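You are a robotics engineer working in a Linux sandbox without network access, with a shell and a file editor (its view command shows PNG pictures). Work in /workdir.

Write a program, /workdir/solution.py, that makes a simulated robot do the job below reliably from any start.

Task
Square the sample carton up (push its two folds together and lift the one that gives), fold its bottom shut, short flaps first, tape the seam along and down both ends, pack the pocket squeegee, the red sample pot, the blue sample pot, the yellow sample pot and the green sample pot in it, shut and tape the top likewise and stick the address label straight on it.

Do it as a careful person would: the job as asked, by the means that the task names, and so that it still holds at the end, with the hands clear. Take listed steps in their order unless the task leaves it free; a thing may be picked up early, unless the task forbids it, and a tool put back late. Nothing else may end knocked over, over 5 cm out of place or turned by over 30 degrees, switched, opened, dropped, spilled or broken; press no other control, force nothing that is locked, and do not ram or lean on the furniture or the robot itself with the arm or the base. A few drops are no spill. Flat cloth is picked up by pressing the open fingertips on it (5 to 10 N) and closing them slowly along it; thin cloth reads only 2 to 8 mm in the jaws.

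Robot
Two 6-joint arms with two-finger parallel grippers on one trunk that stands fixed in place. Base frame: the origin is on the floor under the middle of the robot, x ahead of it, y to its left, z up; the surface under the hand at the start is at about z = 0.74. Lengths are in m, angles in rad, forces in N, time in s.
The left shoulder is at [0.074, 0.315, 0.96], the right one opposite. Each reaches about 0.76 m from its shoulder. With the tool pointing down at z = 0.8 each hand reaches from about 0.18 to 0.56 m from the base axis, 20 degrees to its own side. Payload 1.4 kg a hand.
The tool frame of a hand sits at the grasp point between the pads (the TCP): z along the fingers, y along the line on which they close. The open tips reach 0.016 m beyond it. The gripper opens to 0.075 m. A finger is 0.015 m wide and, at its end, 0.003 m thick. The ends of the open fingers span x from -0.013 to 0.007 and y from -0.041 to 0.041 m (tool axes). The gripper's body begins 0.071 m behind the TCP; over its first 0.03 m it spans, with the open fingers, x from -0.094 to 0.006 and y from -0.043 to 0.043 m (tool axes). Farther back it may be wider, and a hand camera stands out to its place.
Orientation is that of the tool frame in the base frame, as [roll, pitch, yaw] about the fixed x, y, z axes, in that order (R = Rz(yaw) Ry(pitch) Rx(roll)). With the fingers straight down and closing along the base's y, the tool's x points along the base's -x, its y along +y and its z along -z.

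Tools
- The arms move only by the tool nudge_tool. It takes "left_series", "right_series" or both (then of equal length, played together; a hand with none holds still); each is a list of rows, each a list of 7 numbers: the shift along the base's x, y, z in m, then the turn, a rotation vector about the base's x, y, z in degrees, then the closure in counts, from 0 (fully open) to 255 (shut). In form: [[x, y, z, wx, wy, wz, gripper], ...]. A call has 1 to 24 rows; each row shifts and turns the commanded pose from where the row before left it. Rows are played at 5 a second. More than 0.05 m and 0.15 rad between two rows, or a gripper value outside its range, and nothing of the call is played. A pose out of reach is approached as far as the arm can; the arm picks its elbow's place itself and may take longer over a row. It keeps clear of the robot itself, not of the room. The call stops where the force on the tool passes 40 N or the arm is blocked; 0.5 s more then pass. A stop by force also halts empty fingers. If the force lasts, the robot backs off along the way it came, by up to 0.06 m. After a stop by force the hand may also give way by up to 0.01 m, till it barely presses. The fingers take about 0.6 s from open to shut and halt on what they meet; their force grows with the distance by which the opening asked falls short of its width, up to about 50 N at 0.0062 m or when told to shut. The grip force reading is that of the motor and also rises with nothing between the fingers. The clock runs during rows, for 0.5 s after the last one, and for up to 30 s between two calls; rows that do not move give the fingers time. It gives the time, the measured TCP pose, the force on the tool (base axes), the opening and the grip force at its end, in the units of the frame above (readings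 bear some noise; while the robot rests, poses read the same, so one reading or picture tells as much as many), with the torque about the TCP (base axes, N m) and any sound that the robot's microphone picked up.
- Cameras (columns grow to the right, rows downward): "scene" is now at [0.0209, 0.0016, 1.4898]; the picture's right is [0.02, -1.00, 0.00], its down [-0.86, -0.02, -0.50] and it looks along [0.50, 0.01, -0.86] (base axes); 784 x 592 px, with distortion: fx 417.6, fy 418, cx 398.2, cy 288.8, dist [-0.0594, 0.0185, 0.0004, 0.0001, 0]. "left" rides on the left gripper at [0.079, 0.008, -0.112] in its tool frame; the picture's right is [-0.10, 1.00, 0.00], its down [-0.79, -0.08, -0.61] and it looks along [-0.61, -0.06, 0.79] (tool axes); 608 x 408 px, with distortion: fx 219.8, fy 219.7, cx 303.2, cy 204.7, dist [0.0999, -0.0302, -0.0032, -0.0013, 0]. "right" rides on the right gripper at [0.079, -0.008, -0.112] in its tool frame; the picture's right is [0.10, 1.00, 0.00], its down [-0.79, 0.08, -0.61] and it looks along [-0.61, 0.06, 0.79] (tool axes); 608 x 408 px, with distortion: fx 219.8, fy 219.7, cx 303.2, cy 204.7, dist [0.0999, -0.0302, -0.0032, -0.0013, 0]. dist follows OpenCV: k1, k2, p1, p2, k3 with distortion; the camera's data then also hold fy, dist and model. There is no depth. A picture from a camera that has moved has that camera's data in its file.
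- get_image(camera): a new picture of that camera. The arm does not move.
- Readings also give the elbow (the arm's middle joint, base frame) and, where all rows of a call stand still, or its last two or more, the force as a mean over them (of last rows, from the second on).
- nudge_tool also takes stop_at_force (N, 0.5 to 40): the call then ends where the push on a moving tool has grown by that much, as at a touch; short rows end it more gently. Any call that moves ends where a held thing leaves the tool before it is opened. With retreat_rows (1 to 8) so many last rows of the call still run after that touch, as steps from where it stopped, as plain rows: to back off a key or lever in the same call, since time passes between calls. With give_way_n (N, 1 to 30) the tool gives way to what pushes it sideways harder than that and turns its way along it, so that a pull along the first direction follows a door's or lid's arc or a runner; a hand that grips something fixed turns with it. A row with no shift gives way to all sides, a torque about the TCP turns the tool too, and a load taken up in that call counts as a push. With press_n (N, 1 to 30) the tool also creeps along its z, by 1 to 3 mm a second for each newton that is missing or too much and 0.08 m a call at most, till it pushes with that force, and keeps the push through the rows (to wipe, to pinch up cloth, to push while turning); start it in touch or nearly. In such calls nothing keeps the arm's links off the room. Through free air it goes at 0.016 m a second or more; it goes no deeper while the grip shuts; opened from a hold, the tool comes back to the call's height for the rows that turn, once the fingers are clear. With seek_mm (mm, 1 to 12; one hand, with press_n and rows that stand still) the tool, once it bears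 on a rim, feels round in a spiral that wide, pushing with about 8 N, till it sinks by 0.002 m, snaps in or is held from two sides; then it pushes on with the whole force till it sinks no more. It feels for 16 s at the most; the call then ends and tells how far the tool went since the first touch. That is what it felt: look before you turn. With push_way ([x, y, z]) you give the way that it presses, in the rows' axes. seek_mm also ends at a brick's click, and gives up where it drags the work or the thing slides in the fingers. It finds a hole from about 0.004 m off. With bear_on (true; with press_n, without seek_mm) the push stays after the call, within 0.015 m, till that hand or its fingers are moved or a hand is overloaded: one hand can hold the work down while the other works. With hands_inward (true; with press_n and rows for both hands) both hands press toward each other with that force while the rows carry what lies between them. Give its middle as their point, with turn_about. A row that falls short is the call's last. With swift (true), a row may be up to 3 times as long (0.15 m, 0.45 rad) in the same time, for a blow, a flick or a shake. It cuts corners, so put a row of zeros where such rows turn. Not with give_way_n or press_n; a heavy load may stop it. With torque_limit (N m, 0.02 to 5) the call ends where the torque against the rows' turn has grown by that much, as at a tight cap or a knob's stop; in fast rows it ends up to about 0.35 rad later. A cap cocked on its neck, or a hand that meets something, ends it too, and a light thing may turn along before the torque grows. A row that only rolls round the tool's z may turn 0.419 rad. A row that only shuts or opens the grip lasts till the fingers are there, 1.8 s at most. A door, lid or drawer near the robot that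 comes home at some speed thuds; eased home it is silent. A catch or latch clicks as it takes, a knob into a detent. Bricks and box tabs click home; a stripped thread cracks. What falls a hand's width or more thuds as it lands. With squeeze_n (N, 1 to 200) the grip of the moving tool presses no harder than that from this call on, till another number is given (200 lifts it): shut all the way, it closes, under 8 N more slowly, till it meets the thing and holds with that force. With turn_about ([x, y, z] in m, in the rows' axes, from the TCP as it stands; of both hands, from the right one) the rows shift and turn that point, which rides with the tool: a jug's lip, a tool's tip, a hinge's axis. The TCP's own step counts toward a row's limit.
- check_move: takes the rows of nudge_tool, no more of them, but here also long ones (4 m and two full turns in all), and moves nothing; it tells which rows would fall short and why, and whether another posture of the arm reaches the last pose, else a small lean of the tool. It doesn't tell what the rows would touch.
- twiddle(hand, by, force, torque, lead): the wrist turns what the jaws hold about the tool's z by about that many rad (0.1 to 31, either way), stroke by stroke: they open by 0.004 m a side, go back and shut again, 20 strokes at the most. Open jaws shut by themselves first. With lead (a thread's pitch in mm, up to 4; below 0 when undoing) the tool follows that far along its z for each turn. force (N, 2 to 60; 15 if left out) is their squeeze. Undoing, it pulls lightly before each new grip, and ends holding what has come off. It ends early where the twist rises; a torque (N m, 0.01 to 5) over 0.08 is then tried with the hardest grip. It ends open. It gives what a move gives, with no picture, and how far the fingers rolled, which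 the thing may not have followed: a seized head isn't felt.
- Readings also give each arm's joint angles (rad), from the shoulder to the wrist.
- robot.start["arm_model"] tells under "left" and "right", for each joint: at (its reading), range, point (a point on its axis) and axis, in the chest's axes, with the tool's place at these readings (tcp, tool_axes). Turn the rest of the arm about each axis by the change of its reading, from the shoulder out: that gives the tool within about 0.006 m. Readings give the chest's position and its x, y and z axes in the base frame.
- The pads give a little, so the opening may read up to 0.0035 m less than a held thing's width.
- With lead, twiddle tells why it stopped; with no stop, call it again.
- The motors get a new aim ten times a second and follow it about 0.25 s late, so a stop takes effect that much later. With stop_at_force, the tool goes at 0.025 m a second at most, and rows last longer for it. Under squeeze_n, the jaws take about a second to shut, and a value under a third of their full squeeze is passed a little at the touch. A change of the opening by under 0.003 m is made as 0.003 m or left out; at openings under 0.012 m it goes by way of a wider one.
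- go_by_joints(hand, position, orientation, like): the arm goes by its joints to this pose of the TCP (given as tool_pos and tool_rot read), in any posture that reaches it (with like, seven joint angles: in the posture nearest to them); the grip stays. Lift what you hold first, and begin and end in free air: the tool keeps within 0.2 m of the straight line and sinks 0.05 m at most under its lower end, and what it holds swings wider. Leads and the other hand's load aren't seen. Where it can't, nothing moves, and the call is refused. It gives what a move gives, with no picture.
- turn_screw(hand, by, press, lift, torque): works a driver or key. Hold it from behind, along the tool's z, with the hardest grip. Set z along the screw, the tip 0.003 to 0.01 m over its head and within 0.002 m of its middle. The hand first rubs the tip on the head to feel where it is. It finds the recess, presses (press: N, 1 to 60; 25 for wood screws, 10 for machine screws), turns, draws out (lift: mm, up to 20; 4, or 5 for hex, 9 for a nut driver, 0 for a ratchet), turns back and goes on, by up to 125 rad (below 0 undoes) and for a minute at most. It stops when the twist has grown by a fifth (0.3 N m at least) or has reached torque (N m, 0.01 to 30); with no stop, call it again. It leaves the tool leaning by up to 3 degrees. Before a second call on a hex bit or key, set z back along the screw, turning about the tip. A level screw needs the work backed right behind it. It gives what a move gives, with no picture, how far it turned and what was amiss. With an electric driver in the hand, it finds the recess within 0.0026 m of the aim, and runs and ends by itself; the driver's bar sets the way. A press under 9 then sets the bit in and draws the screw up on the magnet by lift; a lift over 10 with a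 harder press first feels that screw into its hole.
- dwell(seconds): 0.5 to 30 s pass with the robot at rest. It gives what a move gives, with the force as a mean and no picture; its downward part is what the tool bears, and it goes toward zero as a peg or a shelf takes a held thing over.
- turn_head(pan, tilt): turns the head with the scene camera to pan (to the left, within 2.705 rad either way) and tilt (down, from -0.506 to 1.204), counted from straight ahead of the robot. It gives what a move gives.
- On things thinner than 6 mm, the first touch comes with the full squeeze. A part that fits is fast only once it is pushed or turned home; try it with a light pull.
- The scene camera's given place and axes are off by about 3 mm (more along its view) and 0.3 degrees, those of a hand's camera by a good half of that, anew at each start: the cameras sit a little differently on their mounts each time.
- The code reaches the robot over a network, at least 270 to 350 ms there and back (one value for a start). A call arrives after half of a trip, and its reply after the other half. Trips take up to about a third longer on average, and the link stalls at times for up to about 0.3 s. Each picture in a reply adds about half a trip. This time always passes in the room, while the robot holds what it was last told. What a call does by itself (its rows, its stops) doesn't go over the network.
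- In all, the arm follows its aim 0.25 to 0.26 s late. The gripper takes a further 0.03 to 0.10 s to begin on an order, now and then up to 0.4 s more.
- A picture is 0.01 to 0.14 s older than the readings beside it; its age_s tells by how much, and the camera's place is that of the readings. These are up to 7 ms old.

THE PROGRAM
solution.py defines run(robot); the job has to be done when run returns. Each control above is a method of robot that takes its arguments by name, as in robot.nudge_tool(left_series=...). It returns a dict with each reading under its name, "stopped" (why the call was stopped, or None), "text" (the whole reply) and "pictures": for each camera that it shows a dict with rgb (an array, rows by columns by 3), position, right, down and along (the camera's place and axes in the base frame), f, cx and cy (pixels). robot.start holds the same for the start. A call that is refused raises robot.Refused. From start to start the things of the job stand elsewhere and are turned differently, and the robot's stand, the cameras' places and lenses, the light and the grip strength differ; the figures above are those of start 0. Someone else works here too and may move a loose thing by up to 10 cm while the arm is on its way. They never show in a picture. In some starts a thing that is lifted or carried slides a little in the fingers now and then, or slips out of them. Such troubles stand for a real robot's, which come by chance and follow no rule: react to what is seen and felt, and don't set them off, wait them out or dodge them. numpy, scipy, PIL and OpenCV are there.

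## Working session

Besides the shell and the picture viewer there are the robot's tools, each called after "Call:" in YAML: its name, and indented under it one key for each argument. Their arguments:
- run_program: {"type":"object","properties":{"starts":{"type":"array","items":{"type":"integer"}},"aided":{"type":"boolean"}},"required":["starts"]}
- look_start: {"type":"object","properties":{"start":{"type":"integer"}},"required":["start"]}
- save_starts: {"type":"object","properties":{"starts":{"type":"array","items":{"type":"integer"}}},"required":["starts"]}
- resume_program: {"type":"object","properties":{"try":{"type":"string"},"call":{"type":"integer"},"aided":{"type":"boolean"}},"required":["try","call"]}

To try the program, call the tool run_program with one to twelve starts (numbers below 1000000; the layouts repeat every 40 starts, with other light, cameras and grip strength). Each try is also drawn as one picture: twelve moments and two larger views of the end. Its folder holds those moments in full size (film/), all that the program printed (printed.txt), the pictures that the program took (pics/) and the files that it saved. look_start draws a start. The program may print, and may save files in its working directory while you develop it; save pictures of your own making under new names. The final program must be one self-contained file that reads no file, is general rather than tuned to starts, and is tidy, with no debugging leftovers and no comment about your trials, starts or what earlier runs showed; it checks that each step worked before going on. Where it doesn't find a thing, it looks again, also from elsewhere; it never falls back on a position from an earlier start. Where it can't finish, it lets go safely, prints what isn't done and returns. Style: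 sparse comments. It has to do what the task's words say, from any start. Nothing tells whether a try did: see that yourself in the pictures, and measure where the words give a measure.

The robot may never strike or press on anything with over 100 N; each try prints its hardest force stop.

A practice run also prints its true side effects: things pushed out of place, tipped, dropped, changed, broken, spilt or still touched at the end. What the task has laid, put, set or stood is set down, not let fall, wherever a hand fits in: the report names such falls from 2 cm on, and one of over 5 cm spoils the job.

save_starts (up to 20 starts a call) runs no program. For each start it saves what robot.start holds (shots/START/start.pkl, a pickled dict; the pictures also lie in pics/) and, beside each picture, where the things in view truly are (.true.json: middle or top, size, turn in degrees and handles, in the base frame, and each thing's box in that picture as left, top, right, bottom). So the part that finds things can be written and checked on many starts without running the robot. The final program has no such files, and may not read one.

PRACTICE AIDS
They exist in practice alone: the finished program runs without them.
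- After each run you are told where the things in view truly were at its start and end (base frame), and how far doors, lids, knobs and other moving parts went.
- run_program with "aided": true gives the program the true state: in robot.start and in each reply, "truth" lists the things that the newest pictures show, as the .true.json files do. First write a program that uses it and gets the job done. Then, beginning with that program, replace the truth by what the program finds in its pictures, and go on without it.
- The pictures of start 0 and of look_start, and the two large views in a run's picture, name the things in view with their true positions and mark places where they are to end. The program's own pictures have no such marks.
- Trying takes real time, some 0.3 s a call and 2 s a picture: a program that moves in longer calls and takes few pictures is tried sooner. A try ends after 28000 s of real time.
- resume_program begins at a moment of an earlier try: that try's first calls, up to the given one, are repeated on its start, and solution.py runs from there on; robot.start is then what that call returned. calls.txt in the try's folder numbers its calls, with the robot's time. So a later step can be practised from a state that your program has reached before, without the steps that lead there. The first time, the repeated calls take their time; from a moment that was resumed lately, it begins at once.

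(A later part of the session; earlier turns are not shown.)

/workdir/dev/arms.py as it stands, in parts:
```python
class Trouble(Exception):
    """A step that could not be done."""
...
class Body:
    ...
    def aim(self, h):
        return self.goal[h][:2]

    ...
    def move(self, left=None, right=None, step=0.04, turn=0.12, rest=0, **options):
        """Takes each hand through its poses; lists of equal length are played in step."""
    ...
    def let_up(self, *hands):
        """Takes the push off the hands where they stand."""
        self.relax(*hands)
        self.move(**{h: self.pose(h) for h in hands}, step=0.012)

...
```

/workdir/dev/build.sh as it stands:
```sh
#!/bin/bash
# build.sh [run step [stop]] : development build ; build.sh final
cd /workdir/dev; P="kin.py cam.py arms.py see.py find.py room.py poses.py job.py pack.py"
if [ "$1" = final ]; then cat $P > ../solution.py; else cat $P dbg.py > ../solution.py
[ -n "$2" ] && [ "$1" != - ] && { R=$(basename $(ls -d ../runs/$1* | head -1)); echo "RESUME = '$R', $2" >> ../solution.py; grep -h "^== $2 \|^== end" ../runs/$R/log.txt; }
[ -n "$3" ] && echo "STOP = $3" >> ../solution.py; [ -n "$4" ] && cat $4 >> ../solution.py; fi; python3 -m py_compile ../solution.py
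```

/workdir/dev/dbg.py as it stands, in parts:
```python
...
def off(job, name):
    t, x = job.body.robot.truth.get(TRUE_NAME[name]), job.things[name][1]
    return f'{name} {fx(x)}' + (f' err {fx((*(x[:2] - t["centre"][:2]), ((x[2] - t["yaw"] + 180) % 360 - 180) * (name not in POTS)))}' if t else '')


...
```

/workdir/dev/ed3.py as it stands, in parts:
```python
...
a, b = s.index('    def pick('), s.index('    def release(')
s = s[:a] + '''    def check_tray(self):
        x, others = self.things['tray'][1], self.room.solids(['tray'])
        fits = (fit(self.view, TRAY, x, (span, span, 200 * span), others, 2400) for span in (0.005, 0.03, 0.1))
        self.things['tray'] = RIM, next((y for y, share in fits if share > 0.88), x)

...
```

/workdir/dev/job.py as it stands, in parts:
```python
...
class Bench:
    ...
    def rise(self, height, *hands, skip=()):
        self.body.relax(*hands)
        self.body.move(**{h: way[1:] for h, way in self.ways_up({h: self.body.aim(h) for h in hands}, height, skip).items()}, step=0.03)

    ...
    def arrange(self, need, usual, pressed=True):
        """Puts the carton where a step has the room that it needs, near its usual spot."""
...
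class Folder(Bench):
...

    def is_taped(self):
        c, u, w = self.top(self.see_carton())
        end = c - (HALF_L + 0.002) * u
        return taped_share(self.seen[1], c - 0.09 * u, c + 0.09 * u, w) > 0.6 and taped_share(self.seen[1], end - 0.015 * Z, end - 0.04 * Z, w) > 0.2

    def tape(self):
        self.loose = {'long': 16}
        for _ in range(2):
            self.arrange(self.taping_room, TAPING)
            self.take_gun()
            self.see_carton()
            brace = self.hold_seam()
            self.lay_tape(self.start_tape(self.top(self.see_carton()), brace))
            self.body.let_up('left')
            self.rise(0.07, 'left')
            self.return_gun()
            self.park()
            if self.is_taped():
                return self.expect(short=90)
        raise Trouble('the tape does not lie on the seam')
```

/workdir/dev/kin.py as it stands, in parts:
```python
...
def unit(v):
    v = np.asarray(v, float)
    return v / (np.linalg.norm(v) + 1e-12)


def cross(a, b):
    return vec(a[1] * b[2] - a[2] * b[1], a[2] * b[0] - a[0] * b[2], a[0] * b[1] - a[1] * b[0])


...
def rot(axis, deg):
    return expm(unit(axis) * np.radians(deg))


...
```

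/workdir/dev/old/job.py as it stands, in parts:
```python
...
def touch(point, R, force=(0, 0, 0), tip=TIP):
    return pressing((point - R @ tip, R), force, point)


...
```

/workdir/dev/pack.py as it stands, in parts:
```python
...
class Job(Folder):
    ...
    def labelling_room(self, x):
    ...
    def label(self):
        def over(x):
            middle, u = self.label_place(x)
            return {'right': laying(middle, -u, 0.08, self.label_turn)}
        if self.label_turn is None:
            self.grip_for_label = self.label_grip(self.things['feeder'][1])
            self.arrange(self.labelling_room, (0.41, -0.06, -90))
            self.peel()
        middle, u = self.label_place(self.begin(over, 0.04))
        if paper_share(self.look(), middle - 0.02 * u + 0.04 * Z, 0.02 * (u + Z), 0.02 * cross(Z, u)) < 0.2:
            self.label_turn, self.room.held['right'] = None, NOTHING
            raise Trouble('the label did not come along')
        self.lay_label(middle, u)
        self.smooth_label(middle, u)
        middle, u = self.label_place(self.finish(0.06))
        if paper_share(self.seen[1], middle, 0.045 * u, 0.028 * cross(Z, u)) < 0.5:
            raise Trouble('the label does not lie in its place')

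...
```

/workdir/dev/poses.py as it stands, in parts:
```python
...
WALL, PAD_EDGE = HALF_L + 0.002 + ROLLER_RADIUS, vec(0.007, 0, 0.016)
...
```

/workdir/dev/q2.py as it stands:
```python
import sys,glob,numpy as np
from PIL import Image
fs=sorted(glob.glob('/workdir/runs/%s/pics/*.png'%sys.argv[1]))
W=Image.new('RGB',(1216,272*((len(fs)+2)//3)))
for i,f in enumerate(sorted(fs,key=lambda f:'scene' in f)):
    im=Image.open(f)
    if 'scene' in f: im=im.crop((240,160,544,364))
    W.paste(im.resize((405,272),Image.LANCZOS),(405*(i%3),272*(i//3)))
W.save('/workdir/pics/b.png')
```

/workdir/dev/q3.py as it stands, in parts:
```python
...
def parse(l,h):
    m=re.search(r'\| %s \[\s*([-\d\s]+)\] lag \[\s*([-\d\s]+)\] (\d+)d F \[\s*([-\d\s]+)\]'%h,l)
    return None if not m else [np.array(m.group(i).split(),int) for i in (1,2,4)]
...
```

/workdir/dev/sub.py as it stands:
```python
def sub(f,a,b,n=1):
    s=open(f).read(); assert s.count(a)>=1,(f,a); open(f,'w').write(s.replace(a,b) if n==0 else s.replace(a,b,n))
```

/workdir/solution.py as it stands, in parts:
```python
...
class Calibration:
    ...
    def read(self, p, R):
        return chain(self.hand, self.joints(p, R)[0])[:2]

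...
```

Call:
resume_program:
  try: "099_start121"
  call: 789
  aided: false

```text
start 121: the program ran to its end; ended at 1734 s after 4 calls; force stops 0; side effects: parcel gun is still touched; picture: runs/105_start121/film.png
truly, at the start (base frame, m): sample carton middle [0.386, 0.077, 0.742], turned -105.0 degrees; pocket squeegee middle [0.378, 0.477, 0.755], turned -144.0 degrees; sample carton inside top [0.343, 0.089, 0.818], turned -105.0 degrees; red sample pot middle [0.457, 0.433, 0.765], turned -159.0 degrees; blue sample pot middle [0.385, 0.387, 0.765], turned -150.0 degrees; yellow sample pot middle [0.503, 0.362, 0.765], turned -141.0 degrees; green sample pot middle [0.431, 0.315, 0.765], turned -132.0 degrees; address label middle [0.534, -0.3, 0.815], turned -90.0 degrees; sample carton back bottom flap middle [0.262, -0.045, 0.751], turned to 0.0 degrees (shut 90.0, open 0.0); sample carton front bottom flap middle [0.3, 0.1, 0.742], turned to 0.0 degrees (shut 90.0, open 0.0); sample carton back wall middle [0.348, -0.068, 0.751], turned to 178.0 degrees (shut 90.0, open 0.0); sample carton left bottom flap middle [0.311, 0.128, 0.748], turned to 0.0 degrees (shut 90.0, open 0.0); sample carton left wall middle [0.394, 0.106, 0.748], turned to 2.0 degrees (shut 90.0, open 0.0); goods tray middle [0.421, 0.41, 0.746], turned -147.0 degrees; sample carton back top flap middle [0.434, -0.09, 0.751], turned to 0.0 degrees (shut 90.0, open 0.0); sample carton front top flap middle [0.472, 0.055, 0.742], turned to 0.0 degrees (shut 90.0, open 0.0)
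truly, at the end (base frame, m): sample carton middle [0.462, -0.046, 0.792], turned -55.0 degrees; address label middle [0.534, -0.3, 0.815], turned -90.0 degrees; sample carton left top flap middle [0.359, -0.034, 0.838], turned to 91.3 degrees (shut 90.0, open 0.0); red tape gun middle [0.49, -0.235, 1.059], turned -53.0 degrees; sample carton front top flap middle [0.43, -0.068, 0.843], turned to 90.3 degrees (shut 90.0, open 0.0); sample carton left wall middle [0.337, -0.003, 0.792], turned to 89.7 degrees (shut 90.0, open 0.0); sample carton back top flap middle [0.367, -0.113, 0.843], turned to 90.3 degrees (shut 90.0, open 0.0); sample carton right top flap middle [0.438, -0.147, 0.839], turned to 90.0 degrees (shut 90.0, open 0.0); sample carton back wall middle [0.336, -0.134, 0.792], turned to 90.3 degrees (shut 90.0, open 0.0); leaflet middle [0.672, 0.007, 0.873], turned -76.0 degrees; label feeder middle [0.56, -0.3, 0.777], turned -90.0 degrees; goods tray middle [0.421, 0.41, 0.746], turned -147.0 degrees
truly, parts that move: sample carton back bottom flap turns from 90 (shut) to 0 (open) degrees: 0 at the start, 0 to 0 on the way, 0 at the end; sample carton front bottom flap turns from 90 (shut) to 0 (open) degrees: 0 at the start, 0 to 0 on the way, 0 at the end; sample carton back wall turns from 90 (shut) to 0 (open) degrees: 178 at the start, 90.3 to 178 on the way, 90.3 at the end; sample carton left bottom flap turns from 90 (shut) to 0 (open) degrees: 0 at the start, 0 to 0 on the way, 0 at the end; sample carton left wall turns from 90 (shut) to 0 (open) degrees: 2 at the start, 2 to 89.7 on the way, 89.7 at the end; sample carton back top flap turns from 90 (shut) to 0 (open) degrees: 0 at the start, 0 to 90.3 on the way, 90.3 at the end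; sample carton front top flap turns from 90 (shut) to 0 (open) degrees: 0 at the start, 0 to 90.3 on the way, 90.3 at the end; sample carton left top flap turns from 90 (shut) to 0 (open) degrees: 91.3 at the start, 91.3 to 91.3 on the way, 91.3 at the end
```

```bash
cd /workdir/dev; cat ../runs/105_start121/log.txt | cut -c1-150; python3 q2.py 105_start121
```

```text
== 15 t call 710 t=1729 real 3
steeper margin 0.67938124020252
steeper [-0.0002  0.0019 -0.0076] [-2.4, 0.9, -2.5]
== end call 714 t=1733 real 11
```

View /workdir/pics/b.png

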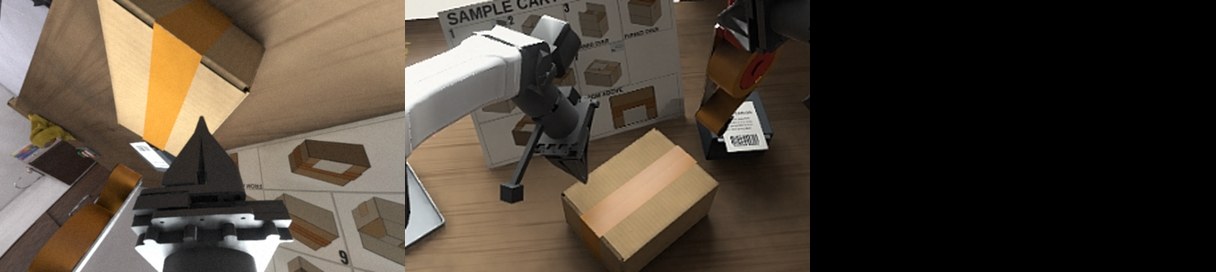

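```bash
cd /workdir/dev; python3 - <<'E'
from sub import sub
sub('job.py',"""            self.body.let_up('left')
            self.rise(0.07, 'left')
""","""            self.leave_corner()
""")
sub('job.py',"""    def is_taped(self):
""",'''    def leave_corner(self):
        """Rocks the left hand upright on its fingertip, which may have dug into the card, and lifts it off."""
        self.body.let_up('left')
        p, R = self.body.aim('left')
        axis = unit(cross(Z, R[:, 2]))
        self.body.move(left=[touch(p + R @ PAD_EDGE, rot(axis, a) @ R, -2 * Z, PAD_EDGE) for a in np.linspace(0, 35, 5)], step=0.012)
        self.rise(0.07, 'left')

    def is_taped(self):
''')
sub('pack.py',"""            self.arrange(self.labelling_room, (0.41, -0.06, -90))
""","""            self.arrange(self.labelling_room, (0.41, -0.06, -90))
            if self.labelling_room(self.carton) < -0.03:
                raise Trouble('the hands have no room for the label')
""")
E
grep -h "paper" ../runs/09[5-9]*/log.txt ../runs/08*/log.txt | awk '{print $2}' | sort | uniq -c | sort -k2 -n | tr '\n' ';' | sed 's/  */ /g'; echo; for f in ../runs/0[789]*/log.txt; do awk '/^== 16/{s=1} /^== 17/{s=0} s&&/paper/{p=$2} s&&/arranged/{a=$6} END{if(p!="")print p, a}' $f; done | sort -n | uniq -c | tr '\n' ';' | sed 's/  */ /g'; cat kin.py cam.py
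```

```text
 2 0.00; 1 0.02; 1 0.08; 1 0.12; 1 0.15; 1 0.77; 1 0.87; 1 0.89; 3 0.93; 1 0.95; 1 0.96; 1 0.97; 3 0.98; 4 0.99; 139 1.00;
 1 0.12 -468; 1 0.77 41; 1 0.93 41; 1 0.98 40; 1 1.00 19; 1 1.00 25; 1 1.00 26; 1 1.00 30; 1 1.00 31; 1 1.00 32; 2 1.00 33; 1 1.00 34; 1 1.00 35; 4 1.00 36; 13 1.00 37; 10 1.00 39; 14 1.00 40; 15 1.00 41; 2 1.00 42; 1 1.00 46;import re
from itertools import product, starmap

import cv2
import numpy as np
from scipy.ndimage import map_coordinates
from scipy.optimize import least_squares
from scipy.spatial.distance import cdist
from scipy.spatial.transform import Rotation

PI = np.pi
X, Y, Z = np.eye(3)
SIDE = {'left': 1.0, 'right': -1.0}
OTHER = {'left': 'right', 'right': 'left'}
DOWN = np.diag([-1.0, 1.0, -1.0])
Q_MIN = np.array([-2.583, -1.536, 0.035, -1.536, 0.035, -2.059])
Q_MAX = np.array([3.019, 2.059, 3.054, 1.536, 3.107, 2.059])
WRIST_TO_TCP = np.array([0.044, 0.0, 0.1663])
SHOULDER_Z = 0.96


def vec(*a):
    return np.array(a, float)


def unit(v):
    v = np.asarray(v, float)
    return v / (np.linalg.norm(v) + 1e-12)


def cross(a, b):
    return vec(a[1] * b[2] - a[2] * b[1], a[2] * b[0] - a[0] * b[2], a[0] * b[1] - a[1] * b[0])


def expm(w):
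    return cv2.Rodrigues(np.array(w, float))[0]


def rot(axis, deg):
    return expm(unit(axis) * np.radians(deg))


def logm(R):
    return Rotation.from_matrix(R).as_rotvec()


def frame(z, x):
    """Tool axes with the fingers along z and the camera's side towards x."""
    z = unit(z)
    x = unit(np.asarray(x, float) - z * np.dot(x, z))
    return np.column_stack([x, cross(z, x), z])


def _rx(a):
    c, s = np.cos(a), np.sin(a)
    return np.array([[1, 0, 0], [0, c, -s], [0, s, c]])


def _ry(a):
    c, s = np.cos(a), np.sin(a)
    return np.array([[c, 0, s], [0, 1, 0], [-s, 0, c]])


def _rz(a):
    c, s = np.cos(a), np.sin(a)
    return np.array([[c, -s, 0], [s, c, 0], [0, 0, 1]])


def chain(hand, q):
    """TCP, tool axes, and a point and the axis of every joint."""
    s = SIDE[hand]
    p1 = vec(0.06, 0.3 * s, SHOULDER_Z)
    R1 = _rz(-s * q[0])
    p2 = p1 + R1 @ vec(0.02, 0, 0)
    R2 = R1 @ _ry(q[1])
    p3 = p2 + R2 @ vec(0, 0, 0.264)
    R3 = R2 @ _ry(q[2] - PI / 2)
    p4 = p3 + R3 @ vec(0.245, 0, 0.06)
    R4 = R3 @ _ry(q[3] - PI / 2)
    p5 = p4 + R4 @ vec(0, 0, -0.074)
    R5 = R4 @ _rx(s * (q[4] - PI / 2))
    R = R5 @ _rz(s * q[5]) @ DOWN
    points = np.array([p1, p2, p3, p4, p5, p5])
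    axes = np.array([-s * Z, R1[:, 1], R1[:, 1], R1[:, 1], s * R4[:, 0], s * R5[:, 2]])
    return p5 + R @ WRIST_TO_TCP, R, points, axes


def ik(hand, p, R):
    """Joint angles for a pose, and a measure of the reach that is left (below 0: too far)."""
    s = SIDE[hand]
    w = p - R @ WRIST_TO_TCP - vec(0.06, 0.3 * s, SHOULDER_Z)
    a1 = np.arctan2(w[1], w[0])
    M = _rz(-a1) @ R @ DOWN
    a5 = -np.arcsin(np.clip(M[1, 2], -1, 1))
    pitch = np.arctan2(M[0, 2], M[2, 2])
    a6 = np.arctan2(M[1, 0], M[1, 1])
    r = np.hypot(w[0], w[1]) - 0.02 + 0.074 * np.sin(pitch)
    h = w[2] + 0.074 * np.cos(pitch)
    upper, fore, bend = 0.264, np.hypot(0.245, 0.06), np.arctan2(0.245, 0.06)
    d = np.hypot(r, h)
    c = np.clip((d * d - upper ** 2 - fore ** 2) / (2 * upper * fore), -1, 1)
    e = np.arccos(c)
    q2 = np.arctan2(r, h) - np.arctan2(fore * np.sin(e), upper + fore * c)
    q3 = e - bend + PI / 2
    q = vec(-s * a1, q2, q3, pitch - q2 - q3 + PI, s * a5 + PI / 2, s * a6)
    return q, 15 * (upper + fore - d)


class View:
    """A picture with its camera. R's columns are the picture's right, down and along."""

    def __init__(self, pic):
        self.rgb = np.ascontiguousarray(pic['rgb'])
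        self.p = np.array(pic['position'], float)
        u, _, vt = np.linalg.svd(np.column_stack([pic['right'], pic['down'], pic['along']]))
        self.R = u @ vt
        self.K = np.array([[pic['f'], 0, pic['cx']], [0, pic.get('fy', pic['f']), pic['cy']], [0, 0, 1.0]])
        self.dist = np.array(pic.get('dist', np.zeros(5)), float)
        self.h, self.w = self.rgb.shape[:2]
        self.free, self.slopes, self.backdrop = None, {}, None

    def project(self, pts):
        c = (np.asarray(pts, float) - self.p) @ self.R
        depth = np.maximum(c[..., 2], 1e-3)
        x, y = c[..., 0] / depth, c[..., 1] / depth
        k1, k2, p1, p2, k3 = self.dist
        r2 = np.minimum(x * x + y * y, 3.0)
        s = 1 + r2 * (k1 + r2 * (k2 + r2 * k3))
        u = x * s + 2 * p1 * x * y + p2 * (r2 + 2 * x * x)
        v = y * s + p1 * (r2 + 2 * y * y) + 2 * p2 * x * y
        return np.stack([self.K[0, 0] * u + self.K[0, 2], self.K[1, 1] * v + self.K[1, 2]], -1)

    def rays(self, px):
        px = np.asarray(px, float)
        n = cv2.undistortPointsIter(px.reshape(-1, 1, 2), self.K, self.dist, None, None, (3, 30, 1e-6)).reshape(-1, 2)
        return (np.c_[n, np.ones(len(n))] @ self.R.T).reshape(px.shape[:-1] + (3,))

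    def on_plane(self, px, z):
        d = self.rays(px)
        return self.p + d * ((z - self.p[2]) / d[..., 2:3])

    def sample(self, pts, img=None):
        px = self.project(pts).astype(np.float32)
        return cv2.remap(self.rgb if img is None else img, px[..., 0], px[..., 1], cv2.INTER_LINEAR)
```

```bash
cd /workdir/dev; python3 - <<'E'
from sub import sub
sub('job.py',"""        axis = unit(cross(Z, R[:, 2]))
        self.body.move(left=[touch(p + R @ PAD_EDGE, rot(axis, a) @ R, -2 * Z, PAD_EDGE) for a in np.linspace(0, 35, 5)], step=0.012)
""","""        tip, axis = p + R @ PAD_EDGE, cross(Z, R[:, 2])
        self.body.move(left=[touch(tip, rot(axis, a) @ R, -2 * Z, PAD_EDGE) for a in np.linspace(0, 35, 5)], step=0.012)
""")
sub('pack.py',"0.028 * cross(Z, u)) < 0.5:","0.028 * cross(Z, u)) < 0.8:")
E
./build.sh final; cat > lint.py <<'E'
import ast,re,collections
src=open('/workdir/solution.py').read(); T=ast.parse(src)
loads=collections.Counter(n.id for n in ast.walk(T) if isinstance(n,ast.Name) and isinstance(n.ctx,ast.Load))
loads.update(n.attr for n in ast.walk(T) if isinstance(n,ast.Attribute) and isinstance(n.ctx,ast.Load))
for n in ast.walk(T):
    if isinstance(n,(ast.FunctionDef,ast.ClassDef)) and not loads[n.name] and not n.name.startswith('__'): print('unused',n.name)
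    if isinstance(n,ast.Attribute) and isinstance(n.ctx,ast.Store) and not loads[n.attr]: print('attr',n.attr)
    if isinstance(n,ast.alias) and not loads[n.asname or n.name]: print('import',n.name)
    if isinstance(n,ast.FunctionDef):
        l={m.id for m in ast.walk(n) if isinstance(m,ast.Name) and isinstance(m.ctx,ast.Load)}
        s={m.id for m in ast.walk(n) if isinstance(m,ast.Name) and isinstance(m.ctx,ast.Store)}|{a.arg for a in n.args.args}
        if s-l-{'_','self'}: print('local',n.name,s-l-{'_','self'})
for n in T.body:
    if isinstance(n,ast.Assign):
        for m in ast.walk(n.targets[0]):
            if isinstance(m,ast.Name) and not loads[m.id]: print('global',m.id)
L=src.split('\n'); print(len(L),collections.Counter(len(l)//10*10 for l in L if len(l)>120))
print([l.strip() for l in L if '#' in l]); print([l for l in L if 'print' in l or 'open(' in l])
E
python3 lint.py
```

```text
local find_flat {'seen'}
local patches {'count'}
local find_label {'hue'}
local find_poster {'hue'}
unused run
unused on_plane
2654 Counter({120: 60, 130: 45, 140: 21, 160: 5, 150: 3, 170: 3})
['# The left hand leaves first: its fingertip may have dug into the card.', "# The hand's pitch in taking each thing, and its stations along the carton's floor: along, across, turn, roll, pitch.", '# The hand just fits between the flaps. The red pot sweeps the squeegee to the left end.']
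["            print(f'Stopped, as {trouble}. Not done:', '; '.join(text for text, _ in steps[i:]))"]
```

```bash
cd /workdir/dev; cat see.py
```

```text
TABLE = 0.74
PARK = {h: (vec(0.27, 0.52 * SIDE[h], 0.99), rot(Z, 35 * SIDE[h]) @ rot(Y, -25) @ DOWN) for h in SIDE}


def box_corners(lo, hi):
    return np.array([[x, y, z] for x in (lo[0], hi[0]) for y in (lo[1], hi[1]) for z in (lo[2], hi[2])])


def hand_hulls(width):
    """Convex pieces that cover a hand, in tool axes."""
    w = width / 2
    hulls = [box_corners((-0.094, -0.05, -0.11), (0.008, 0.05, -0.069))]
    for s in (-1, 1):
        hulls.append(np.r_[box_corners((-0.013, s * w, 0.016), (0.007, s * (w + 0.004), 0.016)),
                           box_corners((-0.06, s * w, -0.085), (0.008, s * (w + 0.034), -0.06))])
    return hulls


def robot_mask(view, hands=None):
    """Where the robot may stand in front of the table."""
    mask = np.zeros((view.h, view.w), np.uint8)
    ball = box_corners((-1, -1, -1), (1, 1, 1)) * 0.6
    ball = np.r_[ball, np.eye(3), -np.eye(3)]
    solids = [box_corners((-0.1, -0.42, 0.85), (0.165, 0.42, 0.895))]
    for h, (p, R, width) in view.hands.items():
        if hands is not None and h not in hands:
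            continue
        solids += [p + c @ R.T for c in hand_hulls(width)]
        if h != view.name:
            P = chain(h, ik(h, p, R)[0])[2]
            links = [(P[0], P[1], 0.055), (P[1], P[2], 0.055), (P[2], P[3], 0.055), (P[3], P[4], 0.055),
                     (P[4], p + R @ vec(-0.044, 0, -0.1), 0.04),
                     (p + R @ vec(-0.02, 0, -0.13), p + R @ vec(0.085, 0, -0.122), 0.028)]
            solids += [np.r_[a + r * ball, b + r * ball] for a, b, r in links]
    for pts in solids:
        i, j = np.triu_indices(len(pts), 1)
        pts = np.concatenate([pts[i] + t * (pts[j] - pts[i]) for t in np.linspace(0, 1, 7)])
        c = (pts - view.p) @ view.R
        pts = pts[c[:, 2] > 0.45 * np.linalg.norm(c, axis=1)]
        if len(pts) > 2:
            cv2.fillConvexPoly(mask, cv2.convexHull(view.project(pts).astype(np.int32)), 1)
    mask = cv2.dilate(mask, np.ones((7, 7), np.uint8))
    mask[:3] = mask[-3:] = 1
    mask[:, :3] = mask[:, -3:] = 1
    return mask


def brightness(view):
    return cv2.GaussianBlur(np.log(view.rgb.astype(np.float32).mean(2) + 20), (0, 0), 0.8)


def along_edges(edges, spacing):
    points, tangents = [], []
    for a, b in edges:
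        n = max(2, int(np.linalg.norm(b - a) / spacing))
        points += [a + t * (b - a) for t in (np.arange(n) + 0.5) / n]
        tangents += [unit(b - a)] * n
    return np.array(points), np.array(tangents)


def flat_outline():
    """Outline of the flat carton about the middle of its lower long wall, anticlockwise."""
    a, b = 0.1228, 0.1268
    lines = [(-0.1, -a, 0.042, -a), (0.049, -b, 0.25, -b), (0.25, b, 0.049, b), (0.042, a, -0.1, a),
             (0.2513, -b, 0.2513, -0.055), (0.2553, -0.045, 0.2553, 0.045), (0.2513, 0.055, 0.2513, b),
             (-0.1013, a, -0.1013, 0.052), (-0.1053, 0.045, -0.1053, -0.045), (-0.1013, -0.052, -0.1013, -a)]

    def point(u, v):
        return vec(u, v, min(0.013, 0.0075 + (u + 0.105) * 0.035))
    return along_edges([(point(*l[:2]), point(*l[2:])) for l in lines], 0.008)


def on_table(x):
    return vec(x[0], x[1], TABLE), _rz(x[2])


def bright_edges(view, light, mask, points, inward, reach):
    """For each model point the strongest rise in brightness nearby, across its edge."""
    px = view.project(points)
    t = view.project(points + 0.002 * np.cross(inward, Z)) - px
    normal = np.c_[-t[:, 1], t[:, 0]] / (np.linalg.norm(t, axis=1)[:, None] + 1e-9)
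    normal *= np.sign((normal * (view.project(points + 0.002 * inward) - px)).sum(1))[:, None]
    s = np.arange(-reach, reach + 0.1, 0.25)
    line = px[:, None] + normal[:, None] * s[None, :, None]
    where = [line[..., 1], line[..., 0]]
    hidden = map_coordinates(mask, where, order=0, cval=1) > 0
    rise = np.gradient(map_coordinates(light, where, order=1, mode='nearest'), axis=1) * 4 * ~hidden
    k = rise.argmax(1)
    seen = ~hidden[:, len(s) // 2] & ((points - view.p) @ view.R[:, 2] > 0.03)
    return line[np.arange(len(px)), k], normal, seen & (rise.max(1) > 0.03) & (k > 0) & (k < len(s) - 1), seen


def find_flat(view):
    """Place and turn of the flat carton in a picture from the head, and how well it fits (0 to 1)."""
    points, tangents = flat_outline()
    inward = np.cross(Z, tangents)
    light, mask, cell = brightness(view), robot_mask(view), 0.003
    xs, ys = np.arange(-0.05, 0.95, cell), np.arange(-0.7, 0.7, cell)
    grid = np.stack([*np.meshgrid(xs, ys, indexing='ij'), np.full((len(xs), len(ys)), TABLE + 0.012)], -1)
    top = cv2.GaussianBlur(view.sample(grid, light), (0, 0), 1.0)
    free = view.sample(grid, 1.0 - mask.astype(np.float32)) > 0.99
    gx, gy = [g * free for g in np.gradient(top)]
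    i0, i1, j0, j1 = 85, 235, 120, 345
    best = (-1e9,)
    for yaw in np.radians(np.arange(-150, -29, 1.5)):
        R = _rz(yaw)
        score = np.zeros((i1 - i0, j1 - j0), np.float32)
        for (di, dj), n in zip(np.round((points[::2] @ R.T)[:, :2] / cell).astype(int).clip(-85, 95), inward[::2] @ R.T):
            part = np.s_[i0 + di:i1 + di, j0 + dj:j1 + dj]
            score += np.clip(gx[part] * n[0] + gy[part] * n[1], -0.02, 0.06)
        i, j = np.unravel_index(score.argmax(), score.shape)
        best = max(best, (score[i, j], xs[i0 + i], ys[j0 + j], yaw))
    x = np.array(best[1:])
    for reach in (4, 3, 2):
        o, R = on_table(x)
        target, normal, ok, seen = bright_edges(view, light, mask, o + points @ R.T, inward @ R.T, reach)

        def error(x):
            o, R = on_table(x)
            return ((view.project(o + points[ok] @ R.T) - target[ok]) * normal[ok]).sum(1)
        if ok.sum() < 20:
            return x, 0.0
        x = least_squares(error, x, loss='cauchy', f_scale=0.7).x
    return x, (abs(error(x)) < 1.5).sum() / len(points)


def survey_poses(h, flat, room, rng, count=6):
    """Varied postures from which the hand's camera sees most of the flat carton."""
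    o, R = on_table(flat)
    middle = o + R @ vec(0.075, 0, 0.01)
    found = []
    for _ in range(3000):
        R = rot(Z, -SIDE[h] * rng.uniform(-20, 120)) @ rot(X, rng.uniform(-40, 40)) @ rot(Y, rng.uniform(-40, 25)) @ DOWN
        eye = middle - R @ unit(vec(-0.22, 0, 1)) * rng.uniform(0.29, 0.36)
        p = eye - R @ vec(0.079, 0, -0.112)
        if 0.88 < p[2] < 1.02 and eye[2] > 0.97 and 0.24 < p[0] < middle[0] + 0.04 and room((p, R)) > 0.022:
            found.append((ik(h, p, R)[0], (p, R)))
    chosen = [min(found, key=lambda f: np.linalg.norm(f[0][3:] - vec(1.0, PI / 2, 0)))]
    while len(chosen) < count:
        chosen.append(max(found, key=lambda f: min(np.linalg.norm(f[0] - c[0]) for c in chosen)))
    way = chosen[:1]
    rest = chosen[1:]
    while rest:
        way.append(rest.pop(int(np.argmin([np.linalg.norm(c[0] - way[-1][0]) for c in rest]))))
    return [pose for _, pose in way]


class Survey:
    """Fits both arms and the head's camera to pictures of the flat carton."""

    def __init__(self, body, view, flat):
        self.body, self.shots = body, []
        self.points, tangents = flat_outline()
        self.inward = np.cross(Z, tangents)
        self.x = np.r_[flat, np.zeros(42)]
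        self.sigma = np.r_[1.0, 1.0, 1.0, 0.003, 0.003, 0.005, np.radians([0.25] * 3), Calibration.SIGMA, Calibration.SIGMA]
        self.prior = self.x.copy()
        self.add(view)

    @staticmethod
    def part(h):
        return np.s_[9:27] if h == 'left' else np.s_[27:45]

    def place(self, view, x):
        if view.name == 'scene':
            p, R = view.given
            view.p, view.R = p + R @ x[3:6], R @ expm(x[6:9])
        else:
            view.p, view.R = Calibration(view.name, x[self.part(view.name)]).camera(view.reading, *view.given)

    def error(self, shot, x):
        view, target, normal, ok = shot
        self.place(view, x)
        o, R = on_table(x)
        return ((view.project(o + self.points[ok] @ R.T) - target[ok]) * normal[ok]).sum(1)

    def solve(self, shots, free, scale):
        def full(y):
            x = self.x.copy()
            x[free] = y
            return x

        def errors(y):
            x = full(y)
            e = np.concatenate([self.error(s, x) for s in shots]) / scale
            return np.r_[0.5 * np.sign(e) * np.sqrt(np.log1p(e * e)), ((x - self.prior) / self.sigma)[free]]
        return full(least_squares(errors, self.x[free], x_scale=self.sigma[free].clip(0, 0.05), max_nfev=12).x)

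    def match(self, view, light, mask, x, reach):
        self.place(view, x)
        o, R = on_table(x)
        *found, seen = bright_edges(view, light, mask, o + self.points @ R.T, self.inward @ R.T, reach)
        return (view, *found), seen.sum()

    def add(self, view):
        light, mask = brightness(view), robot_mask(view)
        if view.name == 'scene':
            for reach in (5, 3, 2):
                shot = self.match(view, light, mask, self.x, reach)[0]
                self.x = self.solve(self.shots + [shot], np.s_[:9], 1.0)
            self.shots.append(shot)
            return True
        known = [s for s in self.shots if s[0].name == view.name]
        free, before, best = self.part(view.name), self.x, (0.6, None, None)
        for reaches in ((8, 5, 3, 2), (28, 18, 12, 8, 5, 3, 2), (16, 12, 8, 5, 3, 2)):
            self.x = before
            for reach in reaches:
                shot, seen = self.match(view, light, mask, self.x, reach)
                self.x = self.solve(known + [shot], free, max(1.0, reach / 4))
            share = (abs(self.error(shot, self.x)) < 1.5).sum() / max(seen, 60)
            if share > best[0]:
                best = share, self.x, shot
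            if share > 0.9:
                break
        self.x = before
        if best[1] is None:
            return False
        self.x = best[1]
        self.shots.append(best[2])
        self.apply()
        return True

    def apply(self):
        for h in SIDE:
            self.body.cal[h] = Calibration(h, self.x[self.part(h)].copy())
            self.body.goal[h] = pressing(self.body.cal[h].true(*self.body.sent[h]))
        self.body.head = self.x[3:9].copy()

    def finish(self):
        self.x = self.solve(self.shots, np.s_[:], 1.0)
        self.apply()
        return self.x[:3].copy()
```

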